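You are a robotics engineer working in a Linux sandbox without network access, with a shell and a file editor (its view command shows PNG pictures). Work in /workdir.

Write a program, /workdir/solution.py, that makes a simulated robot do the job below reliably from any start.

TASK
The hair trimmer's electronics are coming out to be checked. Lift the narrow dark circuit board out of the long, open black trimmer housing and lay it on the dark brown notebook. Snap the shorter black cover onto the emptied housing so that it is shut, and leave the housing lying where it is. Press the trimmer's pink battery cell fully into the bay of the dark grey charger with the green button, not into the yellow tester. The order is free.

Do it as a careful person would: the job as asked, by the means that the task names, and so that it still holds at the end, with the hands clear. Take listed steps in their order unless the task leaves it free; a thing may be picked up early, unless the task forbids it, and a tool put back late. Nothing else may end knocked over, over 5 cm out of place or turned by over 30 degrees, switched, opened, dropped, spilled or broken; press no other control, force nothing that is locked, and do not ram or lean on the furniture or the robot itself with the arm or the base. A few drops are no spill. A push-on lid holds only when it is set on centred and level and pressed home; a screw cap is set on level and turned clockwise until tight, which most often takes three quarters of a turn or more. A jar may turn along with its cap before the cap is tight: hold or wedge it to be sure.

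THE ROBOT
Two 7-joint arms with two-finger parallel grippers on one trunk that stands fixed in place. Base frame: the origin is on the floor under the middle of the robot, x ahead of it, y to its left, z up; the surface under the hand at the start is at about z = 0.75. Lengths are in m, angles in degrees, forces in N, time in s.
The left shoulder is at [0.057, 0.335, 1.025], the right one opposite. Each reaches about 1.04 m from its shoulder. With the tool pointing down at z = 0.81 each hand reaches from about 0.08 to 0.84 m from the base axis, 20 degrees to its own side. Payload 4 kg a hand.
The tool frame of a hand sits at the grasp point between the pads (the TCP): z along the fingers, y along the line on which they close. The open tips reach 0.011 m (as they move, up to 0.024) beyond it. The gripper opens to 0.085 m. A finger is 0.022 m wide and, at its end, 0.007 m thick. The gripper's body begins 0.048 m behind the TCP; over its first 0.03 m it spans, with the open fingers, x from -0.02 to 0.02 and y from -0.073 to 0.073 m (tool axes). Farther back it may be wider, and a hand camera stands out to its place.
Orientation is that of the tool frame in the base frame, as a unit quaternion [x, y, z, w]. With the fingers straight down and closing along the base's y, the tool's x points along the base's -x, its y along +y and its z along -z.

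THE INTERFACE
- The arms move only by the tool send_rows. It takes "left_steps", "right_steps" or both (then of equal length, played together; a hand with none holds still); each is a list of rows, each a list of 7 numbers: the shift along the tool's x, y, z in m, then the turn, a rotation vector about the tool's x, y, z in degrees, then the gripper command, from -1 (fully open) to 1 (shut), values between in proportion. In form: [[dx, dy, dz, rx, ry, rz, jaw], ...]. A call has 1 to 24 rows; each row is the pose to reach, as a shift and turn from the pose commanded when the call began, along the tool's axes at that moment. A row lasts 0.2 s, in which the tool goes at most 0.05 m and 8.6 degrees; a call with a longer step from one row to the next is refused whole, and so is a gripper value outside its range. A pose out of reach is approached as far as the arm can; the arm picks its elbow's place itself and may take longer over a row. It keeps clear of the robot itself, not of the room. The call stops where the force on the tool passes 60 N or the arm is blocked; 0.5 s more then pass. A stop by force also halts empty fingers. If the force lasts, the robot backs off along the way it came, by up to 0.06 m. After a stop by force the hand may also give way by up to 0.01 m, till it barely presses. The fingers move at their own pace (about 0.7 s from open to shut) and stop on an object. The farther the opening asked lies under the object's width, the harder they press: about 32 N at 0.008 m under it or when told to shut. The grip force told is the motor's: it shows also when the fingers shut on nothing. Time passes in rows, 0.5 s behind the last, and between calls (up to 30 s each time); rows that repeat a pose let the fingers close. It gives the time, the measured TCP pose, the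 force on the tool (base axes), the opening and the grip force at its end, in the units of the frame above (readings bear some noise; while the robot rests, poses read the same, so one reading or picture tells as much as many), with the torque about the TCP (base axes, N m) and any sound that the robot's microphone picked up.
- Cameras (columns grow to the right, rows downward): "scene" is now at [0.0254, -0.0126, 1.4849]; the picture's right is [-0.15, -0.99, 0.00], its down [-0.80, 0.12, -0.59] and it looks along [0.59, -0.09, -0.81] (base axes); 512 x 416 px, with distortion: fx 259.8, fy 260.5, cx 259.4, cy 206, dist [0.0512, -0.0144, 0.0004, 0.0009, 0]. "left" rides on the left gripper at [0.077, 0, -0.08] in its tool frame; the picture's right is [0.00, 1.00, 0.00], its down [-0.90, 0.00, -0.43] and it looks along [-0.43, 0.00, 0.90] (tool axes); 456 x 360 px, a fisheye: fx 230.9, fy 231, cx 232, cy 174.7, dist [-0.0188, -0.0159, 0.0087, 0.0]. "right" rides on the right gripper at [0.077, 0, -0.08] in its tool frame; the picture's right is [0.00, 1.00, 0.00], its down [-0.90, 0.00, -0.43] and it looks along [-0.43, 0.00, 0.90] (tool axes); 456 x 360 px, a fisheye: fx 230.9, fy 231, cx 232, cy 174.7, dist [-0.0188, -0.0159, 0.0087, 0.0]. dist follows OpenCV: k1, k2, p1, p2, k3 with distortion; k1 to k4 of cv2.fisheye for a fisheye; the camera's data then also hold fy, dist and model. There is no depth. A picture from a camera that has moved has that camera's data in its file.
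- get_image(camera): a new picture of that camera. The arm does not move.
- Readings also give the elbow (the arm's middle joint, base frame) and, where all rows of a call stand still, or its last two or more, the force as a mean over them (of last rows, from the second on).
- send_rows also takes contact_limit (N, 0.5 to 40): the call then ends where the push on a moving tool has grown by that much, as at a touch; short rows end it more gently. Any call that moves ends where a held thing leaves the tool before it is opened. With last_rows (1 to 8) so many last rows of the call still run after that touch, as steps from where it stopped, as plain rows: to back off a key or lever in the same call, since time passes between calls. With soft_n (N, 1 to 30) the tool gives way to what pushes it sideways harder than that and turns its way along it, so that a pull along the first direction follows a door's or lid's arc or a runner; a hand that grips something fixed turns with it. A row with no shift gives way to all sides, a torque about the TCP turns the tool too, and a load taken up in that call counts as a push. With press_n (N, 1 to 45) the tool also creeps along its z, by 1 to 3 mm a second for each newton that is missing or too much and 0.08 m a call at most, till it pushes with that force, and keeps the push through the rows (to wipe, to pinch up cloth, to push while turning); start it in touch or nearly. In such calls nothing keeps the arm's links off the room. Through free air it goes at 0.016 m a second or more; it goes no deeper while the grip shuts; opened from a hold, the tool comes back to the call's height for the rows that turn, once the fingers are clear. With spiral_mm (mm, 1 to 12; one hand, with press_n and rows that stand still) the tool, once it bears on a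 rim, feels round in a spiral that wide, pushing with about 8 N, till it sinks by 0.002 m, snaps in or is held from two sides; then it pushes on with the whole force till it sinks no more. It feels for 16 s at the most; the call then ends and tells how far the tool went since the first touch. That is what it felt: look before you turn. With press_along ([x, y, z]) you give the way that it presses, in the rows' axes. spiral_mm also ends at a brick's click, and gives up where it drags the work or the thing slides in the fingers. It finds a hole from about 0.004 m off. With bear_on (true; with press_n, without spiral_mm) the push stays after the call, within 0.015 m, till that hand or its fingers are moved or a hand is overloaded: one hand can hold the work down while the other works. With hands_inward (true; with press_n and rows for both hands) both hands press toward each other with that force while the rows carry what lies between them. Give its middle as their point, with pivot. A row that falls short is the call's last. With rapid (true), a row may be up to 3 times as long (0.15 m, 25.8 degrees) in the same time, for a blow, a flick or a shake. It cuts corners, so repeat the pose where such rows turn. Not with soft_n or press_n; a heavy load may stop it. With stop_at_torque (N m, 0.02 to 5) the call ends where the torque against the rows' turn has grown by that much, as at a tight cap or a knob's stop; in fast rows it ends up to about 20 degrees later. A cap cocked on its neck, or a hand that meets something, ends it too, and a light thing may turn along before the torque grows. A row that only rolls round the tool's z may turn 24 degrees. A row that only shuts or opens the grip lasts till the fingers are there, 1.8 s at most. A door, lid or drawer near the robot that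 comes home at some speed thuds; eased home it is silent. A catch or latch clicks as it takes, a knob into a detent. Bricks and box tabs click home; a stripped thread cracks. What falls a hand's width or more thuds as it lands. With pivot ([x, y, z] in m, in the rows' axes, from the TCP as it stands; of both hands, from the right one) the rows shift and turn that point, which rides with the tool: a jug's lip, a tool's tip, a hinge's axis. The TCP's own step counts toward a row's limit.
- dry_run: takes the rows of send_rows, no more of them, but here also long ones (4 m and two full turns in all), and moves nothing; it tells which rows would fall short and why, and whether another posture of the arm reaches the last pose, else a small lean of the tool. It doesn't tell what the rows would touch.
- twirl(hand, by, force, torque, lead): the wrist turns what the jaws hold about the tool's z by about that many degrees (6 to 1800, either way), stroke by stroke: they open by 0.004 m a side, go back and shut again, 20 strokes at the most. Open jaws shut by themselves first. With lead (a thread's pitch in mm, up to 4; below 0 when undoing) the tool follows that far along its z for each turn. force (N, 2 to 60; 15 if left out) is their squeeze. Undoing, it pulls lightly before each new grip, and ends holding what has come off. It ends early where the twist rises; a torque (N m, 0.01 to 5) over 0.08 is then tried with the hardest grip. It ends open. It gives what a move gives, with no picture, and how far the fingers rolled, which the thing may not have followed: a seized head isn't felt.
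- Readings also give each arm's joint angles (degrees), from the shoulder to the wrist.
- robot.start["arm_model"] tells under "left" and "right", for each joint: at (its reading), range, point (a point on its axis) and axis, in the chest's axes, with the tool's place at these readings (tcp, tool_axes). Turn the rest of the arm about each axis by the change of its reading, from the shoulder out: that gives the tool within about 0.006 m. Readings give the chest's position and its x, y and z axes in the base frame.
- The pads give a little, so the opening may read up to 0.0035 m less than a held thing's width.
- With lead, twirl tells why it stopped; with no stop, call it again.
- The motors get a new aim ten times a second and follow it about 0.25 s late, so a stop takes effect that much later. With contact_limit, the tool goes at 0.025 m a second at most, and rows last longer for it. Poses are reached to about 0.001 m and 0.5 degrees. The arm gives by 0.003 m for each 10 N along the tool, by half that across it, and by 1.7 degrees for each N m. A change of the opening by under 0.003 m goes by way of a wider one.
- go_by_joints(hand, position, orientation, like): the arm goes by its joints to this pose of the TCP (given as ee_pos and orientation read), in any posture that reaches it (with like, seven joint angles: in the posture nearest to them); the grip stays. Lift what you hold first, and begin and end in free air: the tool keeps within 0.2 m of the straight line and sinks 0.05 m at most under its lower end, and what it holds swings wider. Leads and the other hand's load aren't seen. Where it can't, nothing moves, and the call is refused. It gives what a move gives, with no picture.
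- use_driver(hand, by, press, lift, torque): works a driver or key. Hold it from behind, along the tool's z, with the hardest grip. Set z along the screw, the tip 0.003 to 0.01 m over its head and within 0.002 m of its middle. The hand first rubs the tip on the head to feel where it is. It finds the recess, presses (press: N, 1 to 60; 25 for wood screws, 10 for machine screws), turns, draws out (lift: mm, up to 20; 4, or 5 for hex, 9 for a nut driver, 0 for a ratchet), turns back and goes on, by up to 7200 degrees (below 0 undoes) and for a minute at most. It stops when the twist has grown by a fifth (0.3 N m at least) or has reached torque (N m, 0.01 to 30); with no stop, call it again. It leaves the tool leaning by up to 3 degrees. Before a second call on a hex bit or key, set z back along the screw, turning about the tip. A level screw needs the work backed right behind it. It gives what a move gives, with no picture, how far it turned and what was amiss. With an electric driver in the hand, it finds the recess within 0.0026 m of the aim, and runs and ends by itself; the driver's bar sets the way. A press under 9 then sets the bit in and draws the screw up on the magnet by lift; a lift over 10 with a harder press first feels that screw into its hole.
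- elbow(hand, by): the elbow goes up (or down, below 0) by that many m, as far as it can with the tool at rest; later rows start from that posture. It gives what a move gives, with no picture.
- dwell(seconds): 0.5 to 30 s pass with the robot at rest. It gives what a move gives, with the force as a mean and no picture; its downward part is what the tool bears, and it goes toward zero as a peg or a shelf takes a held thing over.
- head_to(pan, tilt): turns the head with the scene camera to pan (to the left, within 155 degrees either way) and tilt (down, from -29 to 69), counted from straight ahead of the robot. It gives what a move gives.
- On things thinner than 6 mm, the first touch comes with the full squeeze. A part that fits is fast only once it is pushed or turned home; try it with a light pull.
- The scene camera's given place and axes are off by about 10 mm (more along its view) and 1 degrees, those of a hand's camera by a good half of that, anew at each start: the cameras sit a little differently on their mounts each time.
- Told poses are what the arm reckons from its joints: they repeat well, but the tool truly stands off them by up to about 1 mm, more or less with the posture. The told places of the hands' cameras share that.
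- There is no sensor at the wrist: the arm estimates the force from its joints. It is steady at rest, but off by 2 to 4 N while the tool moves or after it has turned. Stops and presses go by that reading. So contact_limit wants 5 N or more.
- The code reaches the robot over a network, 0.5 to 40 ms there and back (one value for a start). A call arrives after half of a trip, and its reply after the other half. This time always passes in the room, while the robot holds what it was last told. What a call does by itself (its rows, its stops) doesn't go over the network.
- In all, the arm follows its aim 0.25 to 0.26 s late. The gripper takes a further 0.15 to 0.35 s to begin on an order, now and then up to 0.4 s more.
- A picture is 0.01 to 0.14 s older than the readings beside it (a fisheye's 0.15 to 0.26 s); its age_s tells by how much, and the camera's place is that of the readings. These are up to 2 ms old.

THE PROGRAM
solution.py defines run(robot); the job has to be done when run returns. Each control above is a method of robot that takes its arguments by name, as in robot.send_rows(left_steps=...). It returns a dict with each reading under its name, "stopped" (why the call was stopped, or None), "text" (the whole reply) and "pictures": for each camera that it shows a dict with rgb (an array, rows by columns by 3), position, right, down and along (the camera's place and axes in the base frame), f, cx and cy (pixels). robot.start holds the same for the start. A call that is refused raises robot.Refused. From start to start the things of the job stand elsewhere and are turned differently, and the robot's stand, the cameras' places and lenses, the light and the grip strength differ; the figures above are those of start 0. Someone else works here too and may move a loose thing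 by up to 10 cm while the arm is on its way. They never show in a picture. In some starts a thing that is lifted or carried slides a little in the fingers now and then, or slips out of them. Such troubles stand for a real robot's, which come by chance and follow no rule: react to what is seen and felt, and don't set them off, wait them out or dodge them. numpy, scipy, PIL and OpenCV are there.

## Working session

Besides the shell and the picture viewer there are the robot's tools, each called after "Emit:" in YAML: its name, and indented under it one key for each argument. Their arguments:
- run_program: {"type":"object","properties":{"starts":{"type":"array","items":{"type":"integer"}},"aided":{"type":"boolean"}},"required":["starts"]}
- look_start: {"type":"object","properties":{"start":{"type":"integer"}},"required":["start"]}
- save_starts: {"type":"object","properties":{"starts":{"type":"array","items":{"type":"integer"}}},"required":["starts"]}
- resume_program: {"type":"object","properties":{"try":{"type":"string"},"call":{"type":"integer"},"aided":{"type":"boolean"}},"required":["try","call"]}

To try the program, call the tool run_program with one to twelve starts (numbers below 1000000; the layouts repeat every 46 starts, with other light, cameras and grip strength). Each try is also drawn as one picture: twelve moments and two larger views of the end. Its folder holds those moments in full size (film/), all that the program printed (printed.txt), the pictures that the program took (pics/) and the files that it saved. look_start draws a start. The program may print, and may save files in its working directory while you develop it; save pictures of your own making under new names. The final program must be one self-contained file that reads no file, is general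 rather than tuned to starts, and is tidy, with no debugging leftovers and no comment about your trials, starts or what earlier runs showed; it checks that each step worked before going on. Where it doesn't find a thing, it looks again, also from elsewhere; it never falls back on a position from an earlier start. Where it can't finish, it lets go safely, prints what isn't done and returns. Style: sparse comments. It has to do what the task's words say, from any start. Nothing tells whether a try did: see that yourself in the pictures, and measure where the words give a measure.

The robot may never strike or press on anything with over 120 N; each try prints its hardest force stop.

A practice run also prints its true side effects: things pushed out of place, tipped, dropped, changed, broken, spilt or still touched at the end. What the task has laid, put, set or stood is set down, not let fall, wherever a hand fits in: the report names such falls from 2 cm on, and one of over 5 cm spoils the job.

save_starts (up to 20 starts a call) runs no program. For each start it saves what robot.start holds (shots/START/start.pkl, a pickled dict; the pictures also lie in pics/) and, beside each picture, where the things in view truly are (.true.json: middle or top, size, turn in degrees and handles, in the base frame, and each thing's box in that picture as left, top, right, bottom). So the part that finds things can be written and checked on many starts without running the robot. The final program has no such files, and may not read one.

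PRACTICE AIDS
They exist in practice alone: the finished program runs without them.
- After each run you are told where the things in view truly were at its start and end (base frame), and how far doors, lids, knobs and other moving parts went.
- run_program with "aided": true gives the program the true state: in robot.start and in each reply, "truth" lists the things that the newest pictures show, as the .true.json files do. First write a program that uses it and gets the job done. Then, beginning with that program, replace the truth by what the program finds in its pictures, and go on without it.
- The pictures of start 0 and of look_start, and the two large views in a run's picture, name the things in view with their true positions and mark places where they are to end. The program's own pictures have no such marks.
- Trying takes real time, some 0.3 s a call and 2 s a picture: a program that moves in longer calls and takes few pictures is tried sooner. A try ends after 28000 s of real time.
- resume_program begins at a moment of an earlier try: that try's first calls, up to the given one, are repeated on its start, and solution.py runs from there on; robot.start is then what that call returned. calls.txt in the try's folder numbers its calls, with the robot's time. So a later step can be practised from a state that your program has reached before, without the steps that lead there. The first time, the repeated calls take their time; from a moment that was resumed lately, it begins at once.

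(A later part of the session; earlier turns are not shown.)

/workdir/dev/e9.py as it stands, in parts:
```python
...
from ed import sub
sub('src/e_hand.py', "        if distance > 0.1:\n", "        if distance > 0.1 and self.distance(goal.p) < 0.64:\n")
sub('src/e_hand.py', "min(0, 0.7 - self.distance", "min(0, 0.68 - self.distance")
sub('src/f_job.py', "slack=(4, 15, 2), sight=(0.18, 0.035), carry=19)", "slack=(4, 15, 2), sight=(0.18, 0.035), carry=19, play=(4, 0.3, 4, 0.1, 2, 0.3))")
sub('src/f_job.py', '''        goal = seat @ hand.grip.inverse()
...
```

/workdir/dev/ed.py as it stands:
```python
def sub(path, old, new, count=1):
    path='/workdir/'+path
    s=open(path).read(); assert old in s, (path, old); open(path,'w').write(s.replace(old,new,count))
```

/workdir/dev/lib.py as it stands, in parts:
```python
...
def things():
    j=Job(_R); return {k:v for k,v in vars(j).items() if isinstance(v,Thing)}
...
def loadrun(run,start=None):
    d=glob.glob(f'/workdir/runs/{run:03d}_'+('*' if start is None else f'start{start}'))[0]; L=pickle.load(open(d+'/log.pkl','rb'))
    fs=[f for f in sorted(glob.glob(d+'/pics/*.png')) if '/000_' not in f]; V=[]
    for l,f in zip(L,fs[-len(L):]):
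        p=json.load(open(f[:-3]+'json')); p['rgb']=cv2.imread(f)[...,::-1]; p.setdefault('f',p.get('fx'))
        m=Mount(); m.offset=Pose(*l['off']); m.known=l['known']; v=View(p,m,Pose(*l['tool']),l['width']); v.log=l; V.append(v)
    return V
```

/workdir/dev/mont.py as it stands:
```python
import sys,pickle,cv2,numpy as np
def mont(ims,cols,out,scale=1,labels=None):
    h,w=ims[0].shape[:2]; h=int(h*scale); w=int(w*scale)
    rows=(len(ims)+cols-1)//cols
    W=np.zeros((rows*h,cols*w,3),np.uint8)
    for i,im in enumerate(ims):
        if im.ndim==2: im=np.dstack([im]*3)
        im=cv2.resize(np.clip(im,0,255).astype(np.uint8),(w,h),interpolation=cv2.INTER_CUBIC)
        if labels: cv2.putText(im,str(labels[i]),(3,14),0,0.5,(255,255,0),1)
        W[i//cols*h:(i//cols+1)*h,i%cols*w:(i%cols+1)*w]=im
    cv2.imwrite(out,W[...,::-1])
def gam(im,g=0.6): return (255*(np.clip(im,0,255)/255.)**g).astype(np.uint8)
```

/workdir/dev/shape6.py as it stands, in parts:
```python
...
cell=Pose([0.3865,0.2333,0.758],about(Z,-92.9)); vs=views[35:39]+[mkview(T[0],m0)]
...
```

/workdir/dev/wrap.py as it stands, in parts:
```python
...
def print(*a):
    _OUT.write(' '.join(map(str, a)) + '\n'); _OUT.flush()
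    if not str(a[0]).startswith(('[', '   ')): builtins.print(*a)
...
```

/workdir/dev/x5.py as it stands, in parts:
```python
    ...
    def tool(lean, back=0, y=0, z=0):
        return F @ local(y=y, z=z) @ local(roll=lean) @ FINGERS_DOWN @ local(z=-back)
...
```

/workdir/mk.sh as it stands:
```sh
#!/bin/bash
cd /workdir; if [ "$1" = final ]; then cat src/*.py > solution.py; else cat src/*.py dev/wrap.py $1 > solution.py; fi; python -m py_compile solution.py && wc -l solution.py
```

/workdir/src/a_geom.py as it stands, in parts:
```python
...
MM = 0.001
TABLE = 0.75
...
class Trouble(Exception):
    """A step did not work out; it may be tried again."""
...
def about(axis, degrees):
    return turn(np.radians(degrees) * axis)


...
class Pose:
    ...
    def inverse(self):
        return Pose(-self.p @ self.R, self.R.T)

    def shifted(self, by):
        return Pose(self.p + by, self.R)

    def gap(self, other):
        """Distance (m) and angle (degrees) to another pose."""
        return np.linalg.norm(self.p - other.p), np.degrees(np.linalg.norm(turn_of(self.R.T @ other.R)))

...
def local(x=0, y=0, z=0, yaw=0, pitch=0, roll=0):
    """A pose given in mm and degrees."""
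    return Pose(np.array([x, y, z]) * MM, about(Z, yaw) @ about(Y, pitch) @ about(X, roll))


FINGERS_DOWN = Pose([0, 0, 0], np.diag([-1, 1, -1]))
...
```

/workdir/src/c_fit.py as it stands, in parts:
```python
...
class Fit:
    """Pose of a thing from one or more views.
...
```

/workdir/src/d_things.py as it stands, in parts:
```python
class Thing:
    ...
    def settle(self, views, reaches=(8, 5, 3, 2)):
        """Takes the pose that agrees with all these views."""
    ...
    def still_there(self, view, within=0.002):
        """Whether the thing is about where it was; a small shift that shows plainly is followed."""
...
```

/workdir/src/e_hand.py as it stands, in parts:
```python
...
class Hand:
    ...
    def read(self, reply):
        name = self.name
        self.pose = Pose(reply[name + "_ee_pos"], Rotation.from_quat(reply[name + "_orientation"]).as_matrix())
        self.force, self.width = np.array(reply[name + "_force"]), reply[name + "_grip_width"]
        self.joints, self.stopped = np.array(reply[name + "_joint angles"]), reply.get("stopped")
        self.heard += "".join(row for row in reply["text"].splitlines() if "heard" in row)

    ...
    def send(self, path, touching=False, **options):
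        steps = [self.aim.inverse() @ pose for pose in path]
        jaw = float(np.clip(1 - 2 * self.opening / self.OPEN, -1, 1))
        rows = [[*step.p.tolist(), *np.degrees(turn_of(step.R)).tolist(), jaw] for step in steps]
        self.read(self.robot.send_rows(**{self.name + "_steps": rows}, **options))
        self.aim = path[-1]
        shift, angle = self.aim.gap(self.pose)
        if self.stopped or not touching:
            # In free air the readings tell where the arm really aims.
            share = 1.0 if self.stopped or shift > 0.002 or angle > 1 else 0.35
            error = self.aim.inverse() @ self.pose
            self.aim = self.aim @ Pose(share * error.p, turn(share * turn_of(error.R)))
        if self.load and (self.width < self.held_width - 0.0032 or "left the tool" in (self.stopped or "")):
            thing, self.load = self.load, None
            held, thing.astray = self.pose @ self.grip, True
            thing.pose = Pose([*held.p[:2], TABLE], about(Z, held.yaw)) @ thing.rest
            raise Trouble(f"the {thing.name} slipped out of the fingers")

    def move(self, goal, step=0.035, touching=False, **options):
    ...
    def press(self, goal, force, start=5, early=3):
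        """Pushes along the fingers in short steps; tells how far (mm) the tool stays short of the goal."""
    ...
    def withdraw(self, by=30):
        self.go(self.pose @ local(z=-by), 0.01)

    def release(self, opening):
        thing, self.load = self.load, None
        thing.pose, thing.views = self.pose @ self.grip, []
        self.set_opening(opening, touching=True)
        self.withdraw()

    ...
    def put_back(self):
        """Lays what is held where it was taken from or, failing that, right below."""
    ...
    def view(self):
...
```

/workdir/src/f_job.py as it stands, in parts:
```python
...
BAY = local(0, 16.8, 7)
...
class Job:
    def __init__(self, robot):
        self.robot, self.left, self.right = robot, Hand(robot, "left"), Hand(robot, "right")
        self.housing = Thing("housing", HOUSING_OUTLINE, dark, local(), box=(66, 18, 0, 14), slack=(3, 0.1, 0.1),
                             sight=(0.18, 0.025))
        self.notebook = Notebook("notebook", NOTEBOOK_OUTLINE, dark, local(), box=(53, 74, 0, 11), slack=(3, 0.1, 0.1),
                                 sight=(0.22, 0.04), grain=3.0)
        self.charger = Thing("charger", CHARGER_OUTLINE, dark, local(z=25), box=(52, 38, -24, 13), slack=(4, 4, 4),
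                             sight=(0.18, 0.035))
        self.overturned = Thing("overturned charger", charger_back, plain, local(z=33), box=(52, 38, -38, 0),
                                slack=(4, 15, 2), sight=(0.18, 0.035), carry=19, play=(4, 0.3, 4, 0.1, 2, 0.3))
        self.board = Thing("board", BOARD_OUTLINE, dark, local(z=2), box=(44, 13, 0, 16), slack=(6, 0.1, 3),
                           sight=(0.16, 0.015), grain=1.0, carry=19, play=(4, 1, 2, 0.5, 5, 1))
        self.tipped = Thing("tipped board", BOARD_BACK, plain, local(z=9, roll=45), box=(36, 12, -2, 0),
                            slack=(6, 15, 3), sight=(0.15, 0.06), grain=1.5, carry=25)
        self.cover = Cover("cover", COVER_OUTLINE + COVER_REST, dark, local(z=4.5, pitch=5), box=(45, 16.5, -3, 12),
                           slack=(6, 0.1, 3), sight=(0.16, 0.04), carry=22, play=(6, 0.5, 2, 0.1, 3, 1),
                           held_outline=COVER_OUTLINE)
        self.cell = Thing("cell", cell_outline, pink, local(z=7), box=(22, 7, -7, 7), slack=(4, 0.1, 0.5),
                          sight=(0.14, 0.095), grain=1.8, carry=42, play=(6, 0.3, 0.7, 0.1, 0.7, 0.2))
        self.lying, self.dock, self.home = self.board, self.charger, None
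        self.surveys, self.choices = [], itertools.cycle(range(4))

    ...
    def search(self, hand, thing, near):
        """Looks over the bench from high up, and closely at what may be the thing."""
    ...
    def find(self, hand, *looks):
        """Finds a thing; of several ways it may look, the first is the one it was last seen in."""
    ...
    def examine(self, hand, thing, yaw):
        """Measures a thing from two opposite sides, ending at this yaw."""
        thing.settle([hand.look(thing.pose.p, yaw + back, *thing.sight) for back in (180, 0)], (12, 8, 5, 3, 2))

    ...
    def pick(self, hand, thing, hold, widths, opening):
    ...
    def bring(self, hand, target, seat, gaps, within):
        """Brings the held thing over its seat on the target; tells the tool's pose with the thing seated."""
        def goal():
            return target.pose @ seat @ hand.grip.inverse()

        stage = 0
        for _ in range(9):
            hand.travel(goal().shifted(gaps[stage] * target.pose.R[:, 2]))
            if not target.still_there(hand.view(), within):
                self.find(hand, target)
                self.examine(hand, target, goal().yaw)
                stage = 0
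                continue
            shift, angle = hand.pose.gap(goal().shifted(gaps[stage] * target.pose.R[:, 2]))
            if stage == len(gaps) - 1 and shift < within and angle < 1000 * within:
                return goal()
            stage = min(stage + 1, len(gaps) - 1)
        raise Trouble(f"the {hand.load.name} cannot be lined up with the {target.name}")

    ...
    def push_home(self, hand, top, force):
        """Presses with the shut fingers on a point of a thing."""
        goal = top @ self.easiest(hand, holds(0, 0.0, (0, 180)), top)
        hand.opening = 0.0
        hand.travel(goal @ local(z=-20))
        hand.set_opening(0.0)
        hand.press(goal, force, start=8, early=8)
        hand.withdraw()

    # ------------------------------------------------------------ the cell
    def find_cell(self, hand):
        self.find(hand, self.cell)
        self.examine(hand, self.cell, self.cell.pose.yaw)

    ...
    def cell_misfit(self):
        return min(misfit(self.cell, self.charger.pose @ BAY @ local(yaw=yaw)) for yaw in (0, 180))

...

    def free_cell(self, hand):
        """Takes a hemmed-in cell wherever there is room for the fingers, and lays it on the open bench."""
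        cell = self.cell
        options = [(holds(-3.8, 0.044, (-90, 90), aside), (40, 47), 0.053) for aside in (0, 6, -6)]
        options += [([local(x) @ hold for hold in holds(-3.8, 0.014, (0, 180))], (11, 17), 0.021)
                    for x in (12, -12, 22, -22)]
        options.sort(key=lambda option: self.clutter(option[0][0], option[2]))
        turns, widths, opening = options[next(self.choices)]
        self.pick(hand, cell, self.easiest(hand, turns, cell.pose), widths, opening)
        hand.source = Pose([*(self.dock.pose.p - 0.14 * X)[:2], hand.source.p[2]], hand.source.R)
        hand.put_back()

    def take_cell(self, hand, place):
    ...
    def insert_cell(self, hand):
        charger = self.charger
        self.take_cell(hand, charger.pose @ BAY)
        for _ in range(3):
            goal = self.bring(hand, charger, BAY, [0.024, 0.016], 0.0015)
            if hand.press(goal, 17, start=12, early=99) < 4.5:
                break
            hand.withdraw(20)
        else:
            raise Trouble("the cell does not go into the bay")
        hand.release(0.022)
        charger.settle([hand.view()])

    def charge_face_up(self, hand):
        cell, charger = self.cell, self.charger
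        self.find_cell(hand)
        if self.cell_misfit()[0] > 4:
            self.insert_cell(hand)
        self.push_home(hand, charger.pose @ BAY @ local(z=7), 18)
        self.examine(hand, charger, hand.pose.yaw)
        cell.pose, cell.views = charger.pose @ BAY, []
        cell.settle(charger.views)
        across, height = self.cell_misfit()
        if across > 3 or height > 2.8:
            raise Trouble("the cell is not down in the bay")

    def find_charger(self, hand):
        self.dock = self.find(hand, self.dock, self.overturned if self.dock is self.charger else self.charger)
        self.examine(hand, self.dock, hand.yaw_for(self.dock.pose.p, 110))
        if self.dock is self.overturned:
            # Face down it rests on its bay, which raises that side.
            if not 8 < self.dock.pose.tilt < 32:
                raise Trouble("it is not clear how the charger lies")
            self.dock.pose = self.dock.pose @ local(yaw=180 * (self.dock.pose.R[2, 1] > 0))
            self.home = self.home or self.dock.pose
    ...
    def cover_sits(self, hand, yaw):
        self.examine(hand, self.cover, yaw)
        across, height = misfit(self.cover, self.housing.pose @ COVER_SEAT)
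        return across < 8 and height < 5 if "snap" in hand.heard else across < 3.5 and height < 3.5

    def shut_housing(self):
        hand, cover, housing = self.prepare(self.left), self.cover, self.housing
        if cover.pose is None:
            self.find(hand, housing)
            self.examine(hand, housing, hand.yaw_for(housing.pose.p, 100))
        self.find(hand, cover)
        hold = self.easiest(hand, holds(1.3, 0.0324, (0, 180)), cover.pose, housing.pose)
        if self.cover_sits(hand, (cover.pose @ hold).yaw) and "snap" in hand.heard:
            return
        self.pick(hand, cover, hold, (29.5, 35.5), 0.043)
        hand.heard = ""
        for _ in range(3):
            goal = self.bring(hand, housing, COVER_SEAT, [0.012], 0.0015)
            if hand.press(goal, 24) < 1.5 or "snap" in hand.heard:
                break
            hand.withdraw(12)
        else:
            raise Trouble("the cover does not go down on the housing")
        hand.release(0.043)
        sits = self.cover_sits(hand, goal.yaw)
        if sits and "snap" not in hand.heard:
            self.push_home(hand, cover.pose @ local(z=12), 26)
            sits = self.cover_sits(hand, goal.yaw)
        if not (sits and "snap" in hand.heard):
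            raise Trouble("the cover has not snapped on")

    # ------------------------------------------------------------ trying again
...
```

View /workdir/dev/a.png

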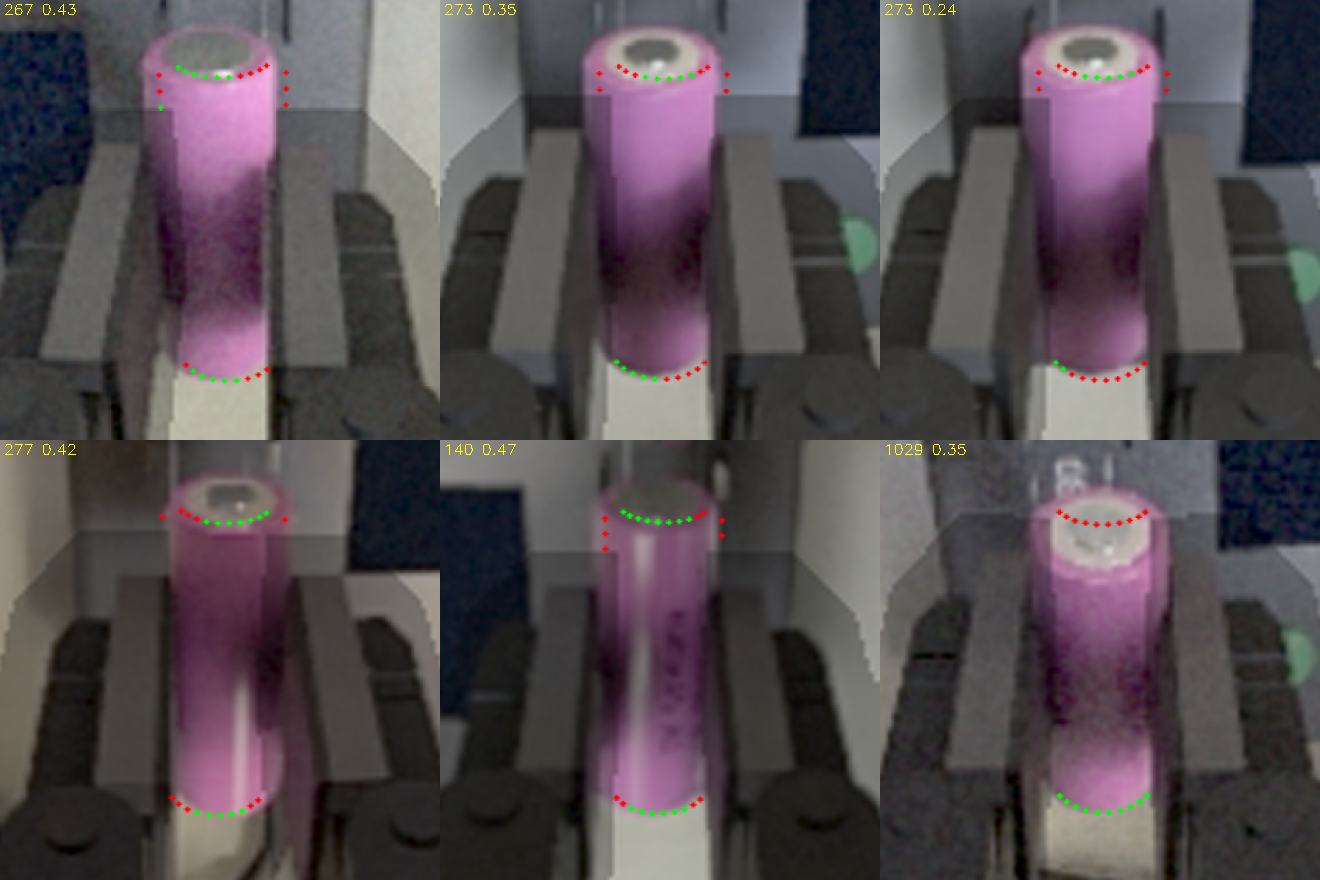

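```bash
cd /workdir/dev; cat > g2.py <<'E'
from lib import *
import re
T=things(); cell=T['cell']
rows=[]
for f in sorted(glob.glob('/workdir/runs/0[3-5]*/log.txt')):
    r,s=re.search(r'(\d+)_start(\d+)',f).groups()
    L=[l for l in open(f) if 'grip cell' in l]
    if not L or int(r)<33 or int(r)==56: continue
    try: V=loadrun(int(r),int(s))
    except Exception as e: continue
    for l in L:
        m=re.search(r'v(\d+)\].*\(([-\d.]+) ([-\d.]+) ([-\d.]+)\) r\[([-\d.]+), ([-\d.]+), ([-\d.]+)\]',l)
        i=int(m[1]); 
        if i>=len(V): continue
        v=V[i]; grip=Pose(np.array([0,0,float(m[4])])*MM,FINGERS_DOWN.R@about(Z,180*(abs(float(m[7]))>90)))
        res=[]
        for play in [(6,0.3,0.7,0.1,0.7,0.2),(6,1.0,0.7,0.1,0.7,0.2),(6,1.5,0.7,0.1,0.7,0.2)]:
            def fit(slide,re_): return Fit([v],cell.held_outline,v.tool@local(x=slide)@grip,play,v.tool.R,re_)
            b=fit(0,(3,2,2))
            if b.match<0.8: b=max([b]+[fit(k,(6,4,3,2)) for k in range(-20,21,4)],key=lambda o:o.match+0.05*(o is b))
            g=v.tool.inverse()@b.pose; res+= [b.match,*(g.p[:2]*1000)]
        rows.append((int(r),int(s),i,*res))
A=np.array(rows); np.set_printoptions(precision=2,suppress=True,linewidth=160)
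print(len(A)); 
for k in (3,6,9): print(np.sort(A[:,k])[:14], 'y sd',A[:,k+2].std(), np.abs(A[:,k+2]).max())
print(A[(A[:,3]<0.75)|(A[:,6]<0.75)])
E
python g2.py
```

```text
133
[0.24 0.35 0.35 0.35 0.38 0.38 0.42 0.45 0.5  0.57 0.66 0.7  0.72 0.72] y sd 0.33296677118318746 0.6793588854966948
[0.35 0.35 0.52 0.74 0.79 0.8  0.81 0.82 0.84 0.85 0.85 0.86 0.86 0.87] y sd 0.5813391599214195 1.391101256412619
[0.35 0.35 0.55 0.74 0.77 0.79 0.8  0.82 0.82 0.84 0.85 0.85 0.86 0.87] y sd 0.5990311235356328 1.4141178972787438
[[  33.    140.     17.      0.45    1.08   -0.22    0.9     1.29   -1.12    0.9     1.29   -1.17]
 [  33.    140.     19.      0.38    0.9    -0.17    0.9     1.16   -1.36    0.89    1.16   -1.41]
 [  37.    267.     25.      0.38    0.92   -0.22    1.      1.     -1.39    1.      1.03   -1.41]
 [  37.    273.     23.      0.35   -1.16   -0.07    0.85   -1.28   -1.05    0.85   -1.27   -1.06]
 [  37.    273.     24.      0.24   -0.3    -0.04    1.     -0.46   -1.13    1.     -0.46   -1.15]
 [  38.    277.     23.      0.42   -1.36    0.26    0.87   -1.33    1.08    0.87   -1.33    1.16]
 [  38.    277.     24.      0.57   -1.36    0.33    0.91   -1.35    1.07    0.91   -1.37    1.17]
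 [  38.    278.     27.      0.73    0.35   -0.58    1.      0.31   -1.07    1.      0.3    -1.08]
 [  41.      5.     45.      0.7     0.5     0.34    0.81    0.55    1.16    0.77    0.54    1.17]
 [  41.      5.     62.      0.74    0.33    0.5     0.86    0.5     0.83    0.82    0.49    0.85]
 [  41.      5.     78.      0.82   -0.38    0.45    0.74   -0.32    0.8     0.74   -0.32    0.82]
 [  45.     51.     46.      0.5     2.47   -0.04    0.52   -0.71    0.61    0.55   -0.71    0.88]
 [  46.     51.     22.      0.72    0.12    0.35    0.8     0.04    0.72    0.8     0.03    0.74]
 [  47.   1015.     16.      0.66    1.82    0.45    0.88    1.78    1.03    0.88    1.77    1.07]
 [  51.   1025.     18.      0.72   -0.87   -0.22    0.91   -0.81   -0.75    0.91   -0.81   -0.76]
 [  51.   1029.     17.      0.73    0.45   -0.43    1.      0.49   -0.94    1.      0.48   -0.95]
 [  51.   1029.     27.      0.35   -3.27   -0.21    0.35   -3.27   -0.76    0.35   -3.27   -0.78]
 [  51.   1029.     28.      0.35   -3.24   -0.17    0.35   -3.25   -0.56    0.35   -3.24   -0.61]]
```

```bash
cd /workdir; cp -r src keep/src_056; cat dev/ed.py; cat > dev/e57.py <<'E'
import sys; sys.path.insert(0,'dev')
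from ed import sub
F='src/f_job.py'
sub(F,'play=(6, 0.3, 0.7, 0.1, 0.7, 0.2))','play=(6, 1, 0.7, 0.1, 0.7, 0.2))')
sub(F,'''            if not target.still_there(hand.view(), within):
                self.find(hand, target)
''','''            if not target.still_there(hand.view(), within):
                if hand.source.gap(goal())[0] < 0.03:
                    raise Trouble(f"the {target.name} has moved with the {hand.load.name}")
                self.find(hand, target)
''')
sub(F,'''        """Presses with the shut fingers on a point of a thing."""''','''        """Presses with the shut fingers on a point of a thing; tells how far (mm) they stay above it."""''')
sub(F,'''        hand.press(goal, force, start=8, early=8)
        hand.withdraw()
''','''        short = hand.press(goal, force, start=8, early=8)
        hand.withdraw()
        return short
''')
sub(F,'''    def free_cell(self, hand):
        """Takes a hemmed-in cell wherever there is room for the fingers, and lays it on the open bench."""
''','''    def lay_cell_in_the_open(self, hand):
        spot = np.array([*(self.dock.pose.p - 0.14 * X)[:2], TABLE]) + self.cell.rest.p
        hand.source = hand.source.shifted(spot - self.cell.pose.p)
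        hand.put_back()

    def free_cell(self, hand):
        """Takes a hemmed-in cell wherever there is room for the fingers."""
''')
sub(F,'''        hand.source = Pose([*(self.dock.pose.p - 0.14 * X)[:2], hand.source.p[2]], hand.source.R)
        hand.put_back()
''','''        self.lay_cell_in_the_open(hand)
''')
sub(F,'''            goal = self.bring(hand, charger, BAY, [0.024, 0.016], 0.0015)
            if hand.press(goal, 17, start=12, early=99) < 4.5:
                break
''','''            # The cell goes in most easily a little toward the spring.
            goal = self.bring(hand, charger, BAY @ local(x=-0.6), [0.024, 0.016], 0.0015)
            if not hand.grip_seen:
                self.lay_cell_in_the_open(hand)
                raise Trouble("the cell has turned in the fingers")
            if hand.press(goal, 17, start=12, early=99) < 4.5 and charger.still_there(hand.view(), 0.005):
                break
''')
sub(F,'''        hand.release(0.022)
        charger.settle([hand.view()])

    def charge_face_up(self, hand):
        cell, charger = self.cell, self.charger
        self.find_cell(hand)
        if self.cell_misfit()[0] > 4:
            self.insert_cell(hand)
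        self.push_home(hand, charger.pose @ BAY @ local(z=7), 18)
        self.examine(hand, charger, hand.pose.yaw)
        cell.pose, cell.views = charger.pose @ BAY, []
        cell.settle(charger.views)
        across, height = self.cell_misfit()
        if across > 3 or height > 2.8:
            raise Trouble("the cell is not down in the bay")
''','''        hand.release(0.022)
        charger.settle([hand.view()])

    def cell_goes_home(self, hand):
        """Pushes on the cell, and checks by touch and by sight that it lies deep in the bay."""
        cell, charger = self.cell, self.charger
        short = self.push_home(hand, charger.pose @ BAY @ local(z=7), 18)
        self.examine(hand, charger, hand.pose.yaw)
        cell.pose, cell.views = charger.pose @ BAY, []
        cell.settle(charger.views)
        across, height = self.cell_misfit()
        return -7 < short < 1.5 and across < 3 and height < 2.8

    def charge_face_up(self, hand):
        self.find_cell(hand)
        if self.cell_misfit()[0] < 4:
            if self.cell_goes_home(hand):
                return
            self.find_cell(hand)
        self.insert_cell(hand)
        self.cell.astray = True
        if not self.cell_goes_home(hand):
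            raise Trouble("the cell is not down in the bay")
''')
sub(F,'''    def shut_housing(self):
''','''    def cover_is_shut(self, hand, yaw):
        """A cover that sits on the housing without having snapped is pushed first."""
        sits = self.cover_sits(hand, yaw)
        if sits and "snap" not in hand.heard:
            self.push_home(hand, self.cover.pose @ local(z=12), 26)
            sits = self.cover_sits(hand, yaw)
        return sits and "snap" in hand.heard

    def shut_housing(self):
''')
sub(F,'''        if self.cover_sits(hand, (cover.pose @ hold).yaw) and "snap" in hand.heard:
            return
        self.pick(hand, cover, hold, (29.5, 35.5), 0.043)
''','''        if self.cover_is_shut(hand, (cover.pose @ hold).yaw):
            return
        if cover.pose.p[2] > TABLE + 0.009:
            # A higher hold keeps the fingers off the housing underneath.
            hold = local(z=2.2) @ hold
        self.pick(hand, cover, hold, (29.5, 35.5), 0.043)
''')
sub(F,'''        sits = self.cover_sits(hand, goal.yaw)
        if sits and "snap" not in hand.heard:
            self.push_home(hand, cover.pose @ local(z=12), 26)
            sits = self.cover_sits(hand, goal.yaw)
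        if not (sits and "snap" in hand.heard):
            raise Trouble("the cover has not snapped on")
''','''        if not self.cover_is_shut(hand, goal.yaw):
            raise Trouble("the cover has not snapped on")
''')
sub('src/e_hand.py','''        if self.load and (self.width < self.held_width - 0.0032 or "left the tool" in (self.stopped or "")):
            thing, self.load = self.load, None
            held, thing.astray = self.pose @ self.grip, True
            thing.pose = Pose([*held.p[:2], TABLE], about(Z, held.yaw)) @ thing.rest
            raise Trouble(f"the {thing.name} slipped out of the fingers")
''','''        if self.load and self.has_lost_load():
            thing, self.load = self.load, None
            held, thing.astray = self.pose @ self.grip, True
            thing.pose = Pose([*held.p[:2], TABLE], about(Z, held.yaw)) @ thing.rest
            raise Trouble(f"the {thing.name} slipped out of the fingers")

    def has_lost_load(self):
        if self.held_width < 0.005:
            return "left the tool" in (self.stopped or "")
        return self.width < self.held_width - 0.0032
''')
E
python dev/e57.py; ./mk.sh; grep -n "left the tool" runs/0*/log.txt | wc -l; python - <<'E'
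import glob,re
# push_home shorts for cell
vals=[]
for f in sorted(glob.glob('/workdir/runs/0[3-5]*/log.txt')):
    L=open(f).read().splitlines()
    for i,l in enumerate(L):
        if 'misfit cell' in l:
            for k in range(i-1,max(i-8,0),-1):
                m=re.search(r'press short ([-\d.]+)',L[k])
                if m: vals.append((float(m[1]),f.split('/')[-2],l.strip()[:24])); break
print(sorted(vals)[:6],sorted(vals)[-6:],len(vals))
E
```

```text
def sub(path, old, new, count=1):
    path='/workdir/'+path
    s=open(path).read(); assert old in s, (path, old); open(path,'w').write(s.replace(old,new,count))
1271 solution.py
57
[(-5.4, '033_start157', 'misfit cell 0.8 0.4 (-0.'), (-5.3, '035_start46', 'misfit cell 0.8 0.6 (-0.'), (-4.3, '037_start270', 'misfit cell 0.2 0.8 (-0.'), (-4.3, '038_start280', 'misfit cell 0.2 0.6 (-0.'), (-4.2, '037_start272', 'misfit cell 0.4 0.6 (-0.'), (-3.9, '033_start153', 'misfit cell 0.1 1.7 (-0.')] [(-2.3, '033_start140', 'misfit cell 0.9 0.2 (0.0'), (-2.2, '038_start278', 'misfit cell 0.6 0.1 (0.2'), (-2.0, '037_start273', 'misfit cell 0.4 0.9 (-0.'), (-2.0, '047_start1014', 'misfit cell 0.5 0.5 (-0.'), (-1.9, '033_start154', 'misfit cell 0.4 0.3 (0.1'), (5.5, '051_start1029', 'misfit cell 1.4 2.5 (-1.')] 53
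```

```bash
cd /workdir; cat > dev/e58.py <<'E'
import sys; sys.path.insert(0,'dev')
from ed import sub
F='src/f_job.py'
sub(F,'return -7 < short < 1.5 and','return short < 1.5 and')
sub(F,'''        self.insert_cell(hand)
        self.cell.astray = True
''','''        self.insert_cell(hand)
''')
sub(F,'''        hand.release(0.022)
        charger.settle([hand.view()])
''','''        self.cell.astray = True
        hand.release(0.022)
        charger.settle([hand.view()])
''')
E
python dev/e58.py; ./mk.sh
```

```text
1271 solution.py
```

Emit:
run_program:
  starts: [1029,1018,1025,1030,1031,1032]

```text
start 1029: the program ran to its end; ended at 506 s after 327 calls; force stops 0; side effects: none; picture: runs/057_start1029/film.png
truly, at the start (base frame, m): circuit board middle [0.37, 0.022, 0.76], turned 90.0 degrees; dark notebook middle [0.314, -0.242, 0.755], turned -9.0 degrees; trimmer housing middle [0.37, 0.001, 0.757], turned 90.0 degrees; battery cell middle [0.408, 0.325, 0.757], turned -80.0 degrees; cell charger bay top [0.623, 0.367, 0.774], turned -72.0 degrees; flux tin lid middle [0.584, -0.098, 0.768], turned 90.0 degrees; cell charger plug middle [0.575, 0.477, 0.806], turned 0.0 degrees; flux tin middle [0.584, -0.098, 0.761], turned 90.0 degrees; cordless soldering iron middle [0.654, -0.05, 0.784], turned 90.0 degrees; flux brush middle [0.518, -0.103, 0.754], turned -92.0 degrees; charger button middle [0.586, 0.386, 0.776], slid to -0.0 (shut 0.0, open 0.001); brass wool pot middle [0.584, -0.018, 0.766], turned 90.0 degrees; cell charger spring contact middle [0.616, 0.388, 0.781], slid to -0.0006 (shut -0.001, open 0.002); computer mouse middle [0.585, -0.2, 0.772], turned 174.0 degrees; contact cleaner nozzle middle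 [0.584, -0.366, 0.964], slid to -0.0 (shut 0.0, open 0.003); cell charger cord middle [0.551, 0.418, 0.756]
truly, at the end (base frame, m): circuit board middle [0.314, -0.246, 0.77], turned 75.0 degrees; dark notebook middle [0.315, -0.242, 0.755], turned -9.0 degrees; trimmer housing middle [0.371, -0.001, 0.757], turned 89.0 degrees; battery cell middle [0.623, 0.368, 0.781], turned -72.0 degrees; cell charger bay top [0.622, 0.368, 0.774], turned -72.0 degrees; contact cleaner nozzle middle [0.584, -0.366, 0.964], slid to -0.0 (shut 0.0, open 0.003); contact cleaner can middle [0.584, -0.358, 0.853], turned 90.0 degrees; notebook cover middle [0.315, -0.242, 0.761], turned to -0.0 degrees (shut 0.0, open 178.0); cell charger plug middle [0.575, 0.477, 0.806], turned 0.0 degrees; stubby screwdriver middle [0.518, -0.26, 0.766], turned 95.0 degrees; cell charger cord middle [0.551, 0.418, 0.757]; stiff cleaning brush middle [0.522, -0.532, 0.754], turned 93.0 degrees; clear tape roll middle [0.582, -0.298, 0.762], turned 90.0 degrees; cell charger middle [0.606, 0.363, 0.768], turned -72.0 degrees; thermal pad blister pack middle [0.62, -0.435, 0.756], turned 78.0 degrees; computer mouse middle [0.585, -0.2, 0.772], turned 174.0 degrees
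truly, parts that move: charger button slides from 0 (shut) to 1 (open) mm: -0 at the start, -0 to -0 on the way, -0 at the end; cell charger spring contact slides from -1 (shut) to 2 (open) mm: -0.6 at the start, -0.6 to 0.2 on the way, -0.1 at the end; contact cleaner nozzle slides from 0 (shut) to 3 (open) mm: -0 at the start, -0 to -0 on the way, -0 at the end; notebook cover turns from 0 (shut) to 178 (open) degrees: -0 at the start, -0 to -0 on the way, -0 at the end; trimmer power button slides from 0 (shut) to 1 (open) mm: -0 at the start, -0 to 0.1 on the way, -0 at the end; circuit board spring contact slides from -1 (shut) to 2 (open) mm: -0.6 at the start, -0.6 to -0.6 on the way, -0.6 at the end; motor spring clip slides from -1 (shut) to 1 (open) mm: -0.6 at the start, -0.6 to -0.6 on the way, -0.6 at the end; soldering iron button slides from 0 (shut) to 1 (open) mm: -0 at the start, -0 to -0 on the way, -0 at the end
Setback: the cover slipped out of the fingers.
All three steps are done.

start 1018: the program ran to its end; ended at 473 s after 302 calls; force stops 0; side effects: none; picture: runs/057_start1018/film.png
truly, at the start (base frame, m): circuit board middle [0.42, 0.072, 0.76], turned 90.0 degrees; dark notebook middle [0.339, -0.198, 0.755], turned 107.0 degrees; trimmer housing middle [0.42, 0.051, 0.757], turned 90.0 degrees; battery cell middle [0.497, -0.01, 0.757], turned 7.0 degrees; cell charger bay top [0.675, 0.336, 0.774], turned -22.0 degrees; cell charger cord middle [0.604, 0.434, 0.758]; cell charger middle [0.669, 0.32, 0.768], turned -22.0 degrees; cell charger plug middle [0.625, 0.527, 0.806], turned 0.0 degrees; contact cleaner nozzle middle [0.634, -0.316, 0.964], slid to -0.0 (shut 0.0, open 0.003); trimmer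 cover middle [0.37, 0.201, 0.758], turned 90.0 degrees; circuit board spring contact middle [0.417, 0.053, 0.759], slid to -0.0006 (shut -0.001, open 0.002); flux brush middle [0.568, -0.053, 0.754], turned -92.0 degrees; trimmer power button middle [0.368, 0.172, 0.761], slid to -0.0 (shut 0.0, open 0.001); flux tin lid middle [0.634, -0.048, 0.768], turned 90.0 degrees; notebook cover middle [0.339, -0.198, 0.761], turned to -0.0 degrees (shut 0.0, open 178.0); flux tin middle [0.634, -0.048, 0.761], turned 90.0 degrees
truly, at the end (base frame, m): circuit board middle [0.34, -0.202, 0.77], turned 81.0 degrees; dark notebook middle [0.339, -0.198, 0.755], turned 107.0 degrees; trimmer housing middle [0.422, 0.05, 0.757], turned 92.0 degrees; battery cell middle [0.675, 0.337, 0.781], turned -21.0 degrees; cell charger bay top [0.675, 0.338, 0.774], turned -21.0 degrees; contact cleaner nozzle middle [0.634, -0.316, 0.964], slid to -0.0 (shut 0.0, open 0.003); notebook cover middle [0.339, -0.198, 0.761], turned to -0.0 degrees (shut 0.0, open 178.0); contact cleaner can middle [0.634, -0.308, 0.853], turned 90.0 degrees; stiff cleaning brush middle [0.572, -0.482, 0.754], turned 93.0 degrees; cell charger cord middle [0.603, 0.434, 0.758]; cell charger plug middle [0.625, 0.527, 0.806], turned 0.0 degrees; stubby screwdriver middle [0.568, -0.21, 0.766], turned 95.0 degrees; clear tape roll middle [0.632, -0.248, 0.762], turned 90.0 degrees; trimmer cover middle [0.421, 0.072, 0.768], turned 92.0 degrees; cell charger middle [0.669, 0.322, 0.768], turned -21.0 degrees; thermal pad blister pack middle [0.67, -0.385, 0.756], turned 78.0 degrees
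truly, parts that move: contact cleaner nozzle slides from 0 (shut) to 3 (open) mm: -0 at the start, -0 to -0 on the way, -0 at the end; circuit board spring contact slides from -1 (shut) to 2 (open) mm: -0.6 at the start, -0.6 to -0.6 on the way, -0.6 at the end; trimmer power button slides from 0 (shut) to 1 (open) mm: -0 at the start, -0 to -0 on the way, -0 at the end; notebook cover turns from 0 (shut) to 178 (open) degrees: -0 at the start, -0 to -0 on the way, -0 at the end; motor spring clip slides from -1 (shut) to 1 (open) mm: -0.6 at the start, -0.6 to -0.6 on the way, -0.6 at the end; charger button slides from 0 (shut) to 1 (open) mm: -0 at the start, -0 to -0 on the way, -0 at the end; soldering iron button slides from 0 (shut) to 1 (open) mm: -0 at the start, -0 to -0 on the way, -0 at the end; cell charger spring contact slides from -1 (shut) to 2 (open) mm: -0.6 at the start, -0.6 to -0.1 on the way, -0.1 at the end
All three steps are done.

start 1025: the program ran to its end; ended at 453 s after 292 calls; force stops 0; side effects: none; picture: runs/057_start1025/film.png
truly, at the start (base frame, m): circuit board middle [0.42, 0.072, 0.76], turned 90.0 degrees; dark notebook middle [0.395, -0.324, 0.755], turned -91.0 degrees; trimmer housing middle [0.42, 0.051, 0.757], turned 90.0 degrees; battery cell middle [0.38, 0.363, 0.757], turned -46.0 degrees; cell charger bay top [0.642, 0.421, 0.774], turned 56.0 degrees; cell charger plug middle [0.625, 0.527, 0.806], turned 0.0 degrees; cell charger cord middle [0.603, 0.432, 0.757]; cell charger middle [0.656, 0.412, 0.768], turned 56.0 degrees; contact cleaner nozzle middle [0.634, -0.316, 0.964], slid to -0.0 (shut 0.0, open 0.003); circuit board spring contact middle [0.417, 0.053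, 0.759], slid to -0.0006 (shut -0.001, open 0.002); flux brush middle [0.568, -0.053, 0.754], turned -92.0 degrees; flux tin lid middle [0.634, -0.048, 0.768], turned 90.0 degrees; computer mouse middle [0.635, -0.15, 0.772], turned 174.0 degrees; flux tin middle [0.634, -0.048, 0.761], turned 90.0 degrees; stubby screwdriver middle [0.568, -0.21, 0.766], turned 95.0 degrees; trimmer cover middle [0.37, 0.201, 0.758], turned 90.0 degrees
truly, at the end (base frame, m): circuit board middle [0.394, -0.329, 0.77], turned 56.0 degrees; dark notebook middle [0.395, -0.324, 0.755], turned -91.0 degrees; trimmer housing middle [0.419, 0.05, 0.757], turned 90.0 degrees; battery cell middle [0.643, 0.421, 0.781], turned 56.0 degrees; cell charger bay top [0.642, 0.421, 0.774], turned 56.0 degrees; contact cleaner nozzle middle [0.634, -0.316, 0.964], slid to -0.0 (shut 0.0, open 0.003); notebook cover middle [0.395, -0.324, 0.761], turned to -0.0 degrees (shut 0.0, open 178.0); contact cleaner can middle [0.634, -0.308, 0.853], turned 90.0 degrees; stiff cleaning brush middle [0.572, -0.482, 0.754], turned 93.0 degrees; cell charger cord middle [0.603, 0.432, 0.757]; cell charger plug middle [0.625, 0.527, 0.806], turned 0.0 degrees; stubby screwdriver middle [0.568, -0.21, 0.766], turned 95.0 degrees; charger button middle [0.649, 0.38, 0.775], slid to -0.0 (shut 0.0, open 0.001); cell charger middle [0.656, 0.411, 0.768], turned 56.0 degrees; clear tape roll middle [0.632, -0.248, 0.762], turned 90.0 degrees; trimmer cover middle [0.42, 0.072, 0.768], turned 90.0 degrees
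truly, parts that move: contact cleaner nozzle slides from 0 (shut) to 3 (open) mm: -0 at the start, -0 to -0 on the way, -0 at the end; circuit board spring contact slides from -1 (shut) to 2 (open) mm: -0.6 at the start, -0.6 to -0.6 on the way, -0.6 at the end; notebook cover turns from 0 (shut) to 178 (open) degrees: -0 at the start, -0 to -0 on the way, -0 at the end; trimmer power button slides from 0 (shut) to 1 (open) mm: -0 at the start, -0 to -0 on the way, -0 at the end; motor spring clip slides from -1 (shut) to 1 (open) mm: -0.6 at the start, -0.6 to -0.6 on the way, -0.6 at the end; soldering iron button slides from 0 (shut) to 1 (open) mm: -0 at the start, -0 to -0 on the way, -0 at the end; charger button slides from 0 (shut) to 1 (open) mm: -0 at the start, -0 to -0 on the way, -0 at the end; cell tester spring contact slides from -1 (shut) to 2 (open) mm: -0.6 at the start, -0.6 to -0.6 on the way, -0.6 at the end
All three steps are done.

start 1030: the program ran to its end; ended at 474 s after 311 calls; force stops 0; side effects: none; picture: runs/057_start1030/film.png
truly, at the start (base frame, m): circuit board middle [0.37, 0.022, 0.76], turned 90.0 degrees; dark notebook middle [0.355, -0.173, 0.755], turned 24.0 degrees; trimmer housing middle [0.37, 0.001, 0.757], turned 90.0 degrees; battery cell middle [0.231, 0.159, 0.757], turned -81.0 degrees; cell charger bay top [0.609, 0.378, 0.774], turned -9.0 degrees; cell charger plug middle [0.575, 0.477, 0.806], turned 0.0 degrees; cell charger cord middle [0.532, 0.416, 0.757]; cell charger middle [0.606, 0.362, 0.768], turned -9.0 degrees; flux brush middle [0.518, -0.103, 0.754], turned -92.0 degrees; flux tin lid middle [0.584, -0.098, 0.768], turned 90.0 degrees; circuit board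 spring contact middle [0.367, 0.003, 0.759], slid to -0.0006 (shut -0.001, open 0.002); brass wool pot middle [0.584, -0.018, 0.766], turned 90.0 degrees; flux tin middle [0.584, -0.098, 0.761], turned 90.0 degrees; notebook cover middle [0.355, -0.173, 0.761], turned to -0.0 degrees (shut 0.0, open 178.0); cordless soldering iron middle [0.654, -0.05, 0.784], turned 90.0 degrees; computer mouse middle [0.585, -0.2, 0.772], turned 174.0 degrees
truly, at the end (base frame, m): circuit board middle [0.356, -0.175, 0.77], turned 82.0 degrees; dark notebook middle [0.355, -0.173, 0.755], turned 24.0 degrees; trimmer housing middle [0.37, 0.001, 0.757], turned 91.0 degrees; battery cell middle [0.609, 0.379, 0.781], turned -8.0 degrees; cell charger bay top [0.608, 0.379, 0.774], turned -8.0 degrees; contact cleaner nozzle middle [0.584, -0.366, 0.964], slid to -0.0 (shut 0.0, open 0.003); contact cleaner can middle [0.584, -0.358, 0.853], turned 90.0 degrees; cell charger plug middle [0.575, 0.477, 0.806], turned 0.0 degrees; cell charger cord middle [0.532, 0.416, 0.757]; stubby screwdriver middle [0.518, -0.26, 0.766], turned 95.0 degrees; notebook cover middle [0.355, -0.173, 0.761], turned to -0.0 degrees (shut 0.0, open 178.0); stiff cleaning brush middle [0.522, -0.532, 0.754], turned 93.0 degrees; clear tape roll middle [0.582, -0.298, 0.762], turned 90.0 degrees; cell charger middle [0.606, 0.362, 0.768], turned -8.0 degrees; thermal pad blister pack middle [0.62, -0.435, 0.756], turned 78.0 degrees; computer mouse middle [0.585, -0.2, 0.772], turned 174.0 degrees
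truly, parts that move: circuit board spring contact slides from -1 (shut) to 2 (open) mm: -0.6 at the start, -0.6 to -0.6 on the way, -0.6 at the end; notebook cover turns from 0 (shut) to 178 (open) degrees: -0 at the start, -0 to -0 on the way, -0 at the end; contact cleaner nozzle slides from 0 (shut) to 3 (open) mm: -0 at the start, -0 to -0 on the way, -0 at the end; trimmer power button slides from 0 (shut) to 1 (open) mm: -0 at the start, -0 to -0 on the way, -0 at the end; motor spring clip slides from -1 (shut) to 1 (open) mm: -0.6 at the start, -0.6 to -0.6 on the way, -0.6 at the end; soldering iron button slides from 0 (shut) to 1 (open) mm: -0 at the start, -0 to -0 on the way, -0 at the end; charger button slides from 0 (shut) to 1 (open) mm: -0 at the start, -0 to -0 on the way, -0 at the end; cell tester spring contact slides from -1 (shut) to 2 (open) mm: -0.6 at the start, -0.6 to -0.6 on the way, -0.6 at the end
All three steps are done.

start 1031: the program ran to its end; ended at 541 s after 331 calls; force stops 0; side effects: none; picture: runs/057_start1031/film.png
truly, at the start (base frame, m): circuit board middle [0.37, 0.072, 0.76], turned 90.0 degrees; dark notebook middle [0.294, -0.262, 0.755], turned 94.0 degrees; trimmer housing middle [0.37, 0.051, 0.757], turned 90.0 degrees; battery cell middle [0.379, 0.37, 0.757], turned -75.0 degrees; cell charger bay top [0.602, 0.392, 0.777], turned 177.0 degrees; flux brush middle [0.518, -0.053, 0.754], turned -92.0 degrees; flux tin lid middle [0.584, -0.048, 0.768], turned 90.0 degrees; circuit board spring contact middle [0.367, 0.053, 0.759], slid to -0.0006 (shut -0.001, open 0.002); flux tin middle [0.584, -0.048, 0.761], turned 90.0 degrees; brass wool pot middle [0.584,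 0.032, 0.766], turned 90.0 degrees; cell charger plug middle [0.575, 0.527, 0.806], turned 0.0 degrees; computer mouse middle [0.585, -0.15, 0.772], turned 174.0 degrees; cordless soldering iron middle [0.654, 0.0, 0.784], turned 90.0 degrees; cell charger middle [0.603, 0.409, 0.771], turned 177.0 degrees; soldering iron stand middle [0.654, -0.028, 0.77], turned 90.0 degrees; stubby screwdriver middle [0.518, -0.21, 0.766], turned 95.0 degrees
truly, at the end (base frame, m): circuit board middle [0.293, -0.264, 0.77], turned 72.0 degrees; dark notebook middle [0.294, -0.261, 0.755], turned 94.0 degrees; trimmer housing middle [0.37, 0.051, 0.757], turned 91.0 degrees; battery cell middle [0.604, 0.388, 0.784], turned 176.0 degrees; cell charger bay top [0.604, 0.389, 0.777], turned 175.0 degrees; contact cleaner nozzle middle [0.584, -0.316, 0.964], slid to -0.0 (shut 0.0, open 0.003); contact cleaner can middle [0.584, -0.308, 0.853], turned 90.0 degrees; notebook cover middle [0.294, -0.261, 0.761], turned to -0.0 degrees (shut 0.0, open 178.0); stiff cleaning brush middle [0.522, -0.482, 0.754], turned 93.0 degrees; cell charger plug middle [0.575, 0.527, 0.806], turned 0.0 degrees; stubby screwdriver middle [0.518, -0.21, 0.766], turned 95.0 degrees; cell charger middle [0.605, 0.406, 0.774], turned 175.0 degrees; clear tape roll middle [0.582, -0.248, 0.762], turned 90.0 degrees; cell charger cord middle [0.616, 0.452, 0.76]; thermal pad blister pack middle [0.62, -0.385, 0.756], turned 78.0 degrees; green spare board middle [0.518, -0.615, 0.754], turned 94.0 degrees
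truly, parts that move: circuit board spring contact slides from -1 (shut) to 2 (open) mm: -0.6 at the start, -0.6 to -0.6 on the way, -0.6 at the end; contact cleaner nozzle slides from 0 (shut) to 3 (open) mm: -0 at the start, -0 to -0 on the way, -0 at the end; notebook cover turns from 0 (shut) to 178 (open) degrees: -0 at the start, -0 to -0 on the way, -0 at the end; trimmer power button slides from 0 (shut) to 1 (open) mm: -0 at the start, -0 to -0 on the way, -0 at the end; motor spring clip slides from -1 (shut) to 1 (open) mm: -0.6 at the start, -0.6 to -0.6 on the way, -0.6 at the end; soldering iron button slides from 0 (shut) to 1 (open) mm: -0 at the start, -0 to -0 on the way, -0 at the end; charger button slides from 0 (shut) to 1 (open) mm: -0 at the start, -0 to -0 on the way, -0 at the end; cell tester spring contact slides from -1 (shut) to 2 (open) mm: -0.6 at the start, -0.6 to -0.6 on the way, -0.6 at the end
Setback: the cover slipped out of the fingers.
All three steps are done.

start 1032: the program ran to its end; ended at 455 s after 292 calls; force stops 0; side effects: none; picture: runs/057_start1032/film.png
truly, at the start (base frame, m): circuit board middle [0.37, 0.022, 0.76], turned 90.0 degrees; dark notebook middle [0.393, -0.252, 0.755], turned 163.0 degrees; trimmer housing middle [0.37, 0.001, 0.757], turned 90.0 degrees; battery cell middle [0.447, 0.324, 0.757], turned -40.0 degrees; cell charger bay top [0.577, 0.341, 0.78], turned -153.0 degrees; flux tin lid middle [0.584, -0.098, 0.768], turned 90.0 degrees; cordless soldering iron middle [0.654, -0.05, 0.784], turned 90.0 degrees; flux tin middle [0.584, -0.098, 0.761], turned 90.0 degrees; flux brush middle [0.518, -0.103, 0.754], turned -92.0 degrees; brass wool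 pot middle [0.584, -0.018, 0.766], turned 90.0 degrees; computer mouse middle [0.585, -0.2, 0.772], turned 174.0 degrees; soldering iron stand middle [0.654, -0.078, 0.77], turned 90.0 degrees; contact cleaner nozzle middle [0.584, -0.366, 0.964], slid to -0.0 (shut 0.0, open 0.003); cell charger spring contact middle [0.596, 0.351, 0.788], slid to -0.0006 (shut -0.001, open 0.002); cell charger middle [0.57, 0.356, 0.774], turned -153.0 degrees; charger button middle [0.591, 0.38, 0.782], slid to -0.0 (shut 0.0, open 0.001)
truly, at the end (base frame, m): circuit board middle [0.39, -0.254, 0.77], turned 69.0 degrees; dark notebook middle [0.393, -0.252, 0.755], turned 163.0 degrees; trimmer housing middle [0.369, 0.0, 0.757], turned 91.0 degrees; battery cell middle [0.578, 0.341, 0.785], turned -153.0 degrees; cell charger bay top [0.579, 0.341, 0.778], turned -153.0 degrees; contact cleaner nozzle middle [0.584, -0.366, 0.964], slid to -0.0 (shut 0.0, open 0.003); contact cleaner can middle [0.584, -0.358, 0.853], turned 90.0 degrees; notebook cover middle [0.393, -0.252, 0.761], turned to -0.0 degrees (shut 0.0, open 178.0); cell charger plug middle [0.575, 0.477, 0.806], turned 0.0 degrees; stubby screwdriver middle [0.518, -0.26, 0.766], turned 95.0 degrees; cell charger middle [0.571, 0.356, 0.773], turned -153.0 degrees; stiff cleaning brush middle [0.522, -0.532, 0.754], turned 93.0 degrees; clear tape roll middle [0.582, -0.298, 0.762], turned 90.0 degrees; cell charger cord middle [0.602, 0.422, 0.762]; thermal pad blister pack middle [0.62, -0.435, 0.756], turned 78.0 degrees; computer mouse middle [0.585, -0.2, 0.772], turned 174.0 degrees
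truly, parts that move: contact cleaner nozzle slides from 0 (shut) to 3 (open) mm: -0 at the start, -0 to -0 on the way, -0 at the end; cell charger spring contact slides from -1 (shut) to 2 (open) mm: -0.6 at the start, -0.6 to 0.3 on the way, -0.1 at the end; charger button slides from 0 (shut) to 1 (open) mm: -0 at the start, -0 to -0 on the way, -0 at the end; notebook cover turns from 0 (shut) to 178 (open) degrees: -0 at the start, -0 to -0 on the way, -0 at the end; trimmer power button slides from 0 (shut) to 1 (open) mm: -0 at the start, -0 to -0 on the way, -0 at the end; motor spring clip slides from -1 (shut) to 1 (open) mm: -0.6 at the start, -0.6 to -0.6 on the way, -0.6 at the end; circuit board spring contact slides from -1 (shut) to 2 (open) mm: -0.6 at the start, -0.6 to -0.6 on the way, -0.6 at the end; soldering iron button slides from 0 (shut) to 1 (open) mm: -0 at the start, -0 to -0 on the way, -0 at the end
All three steps are done.
```

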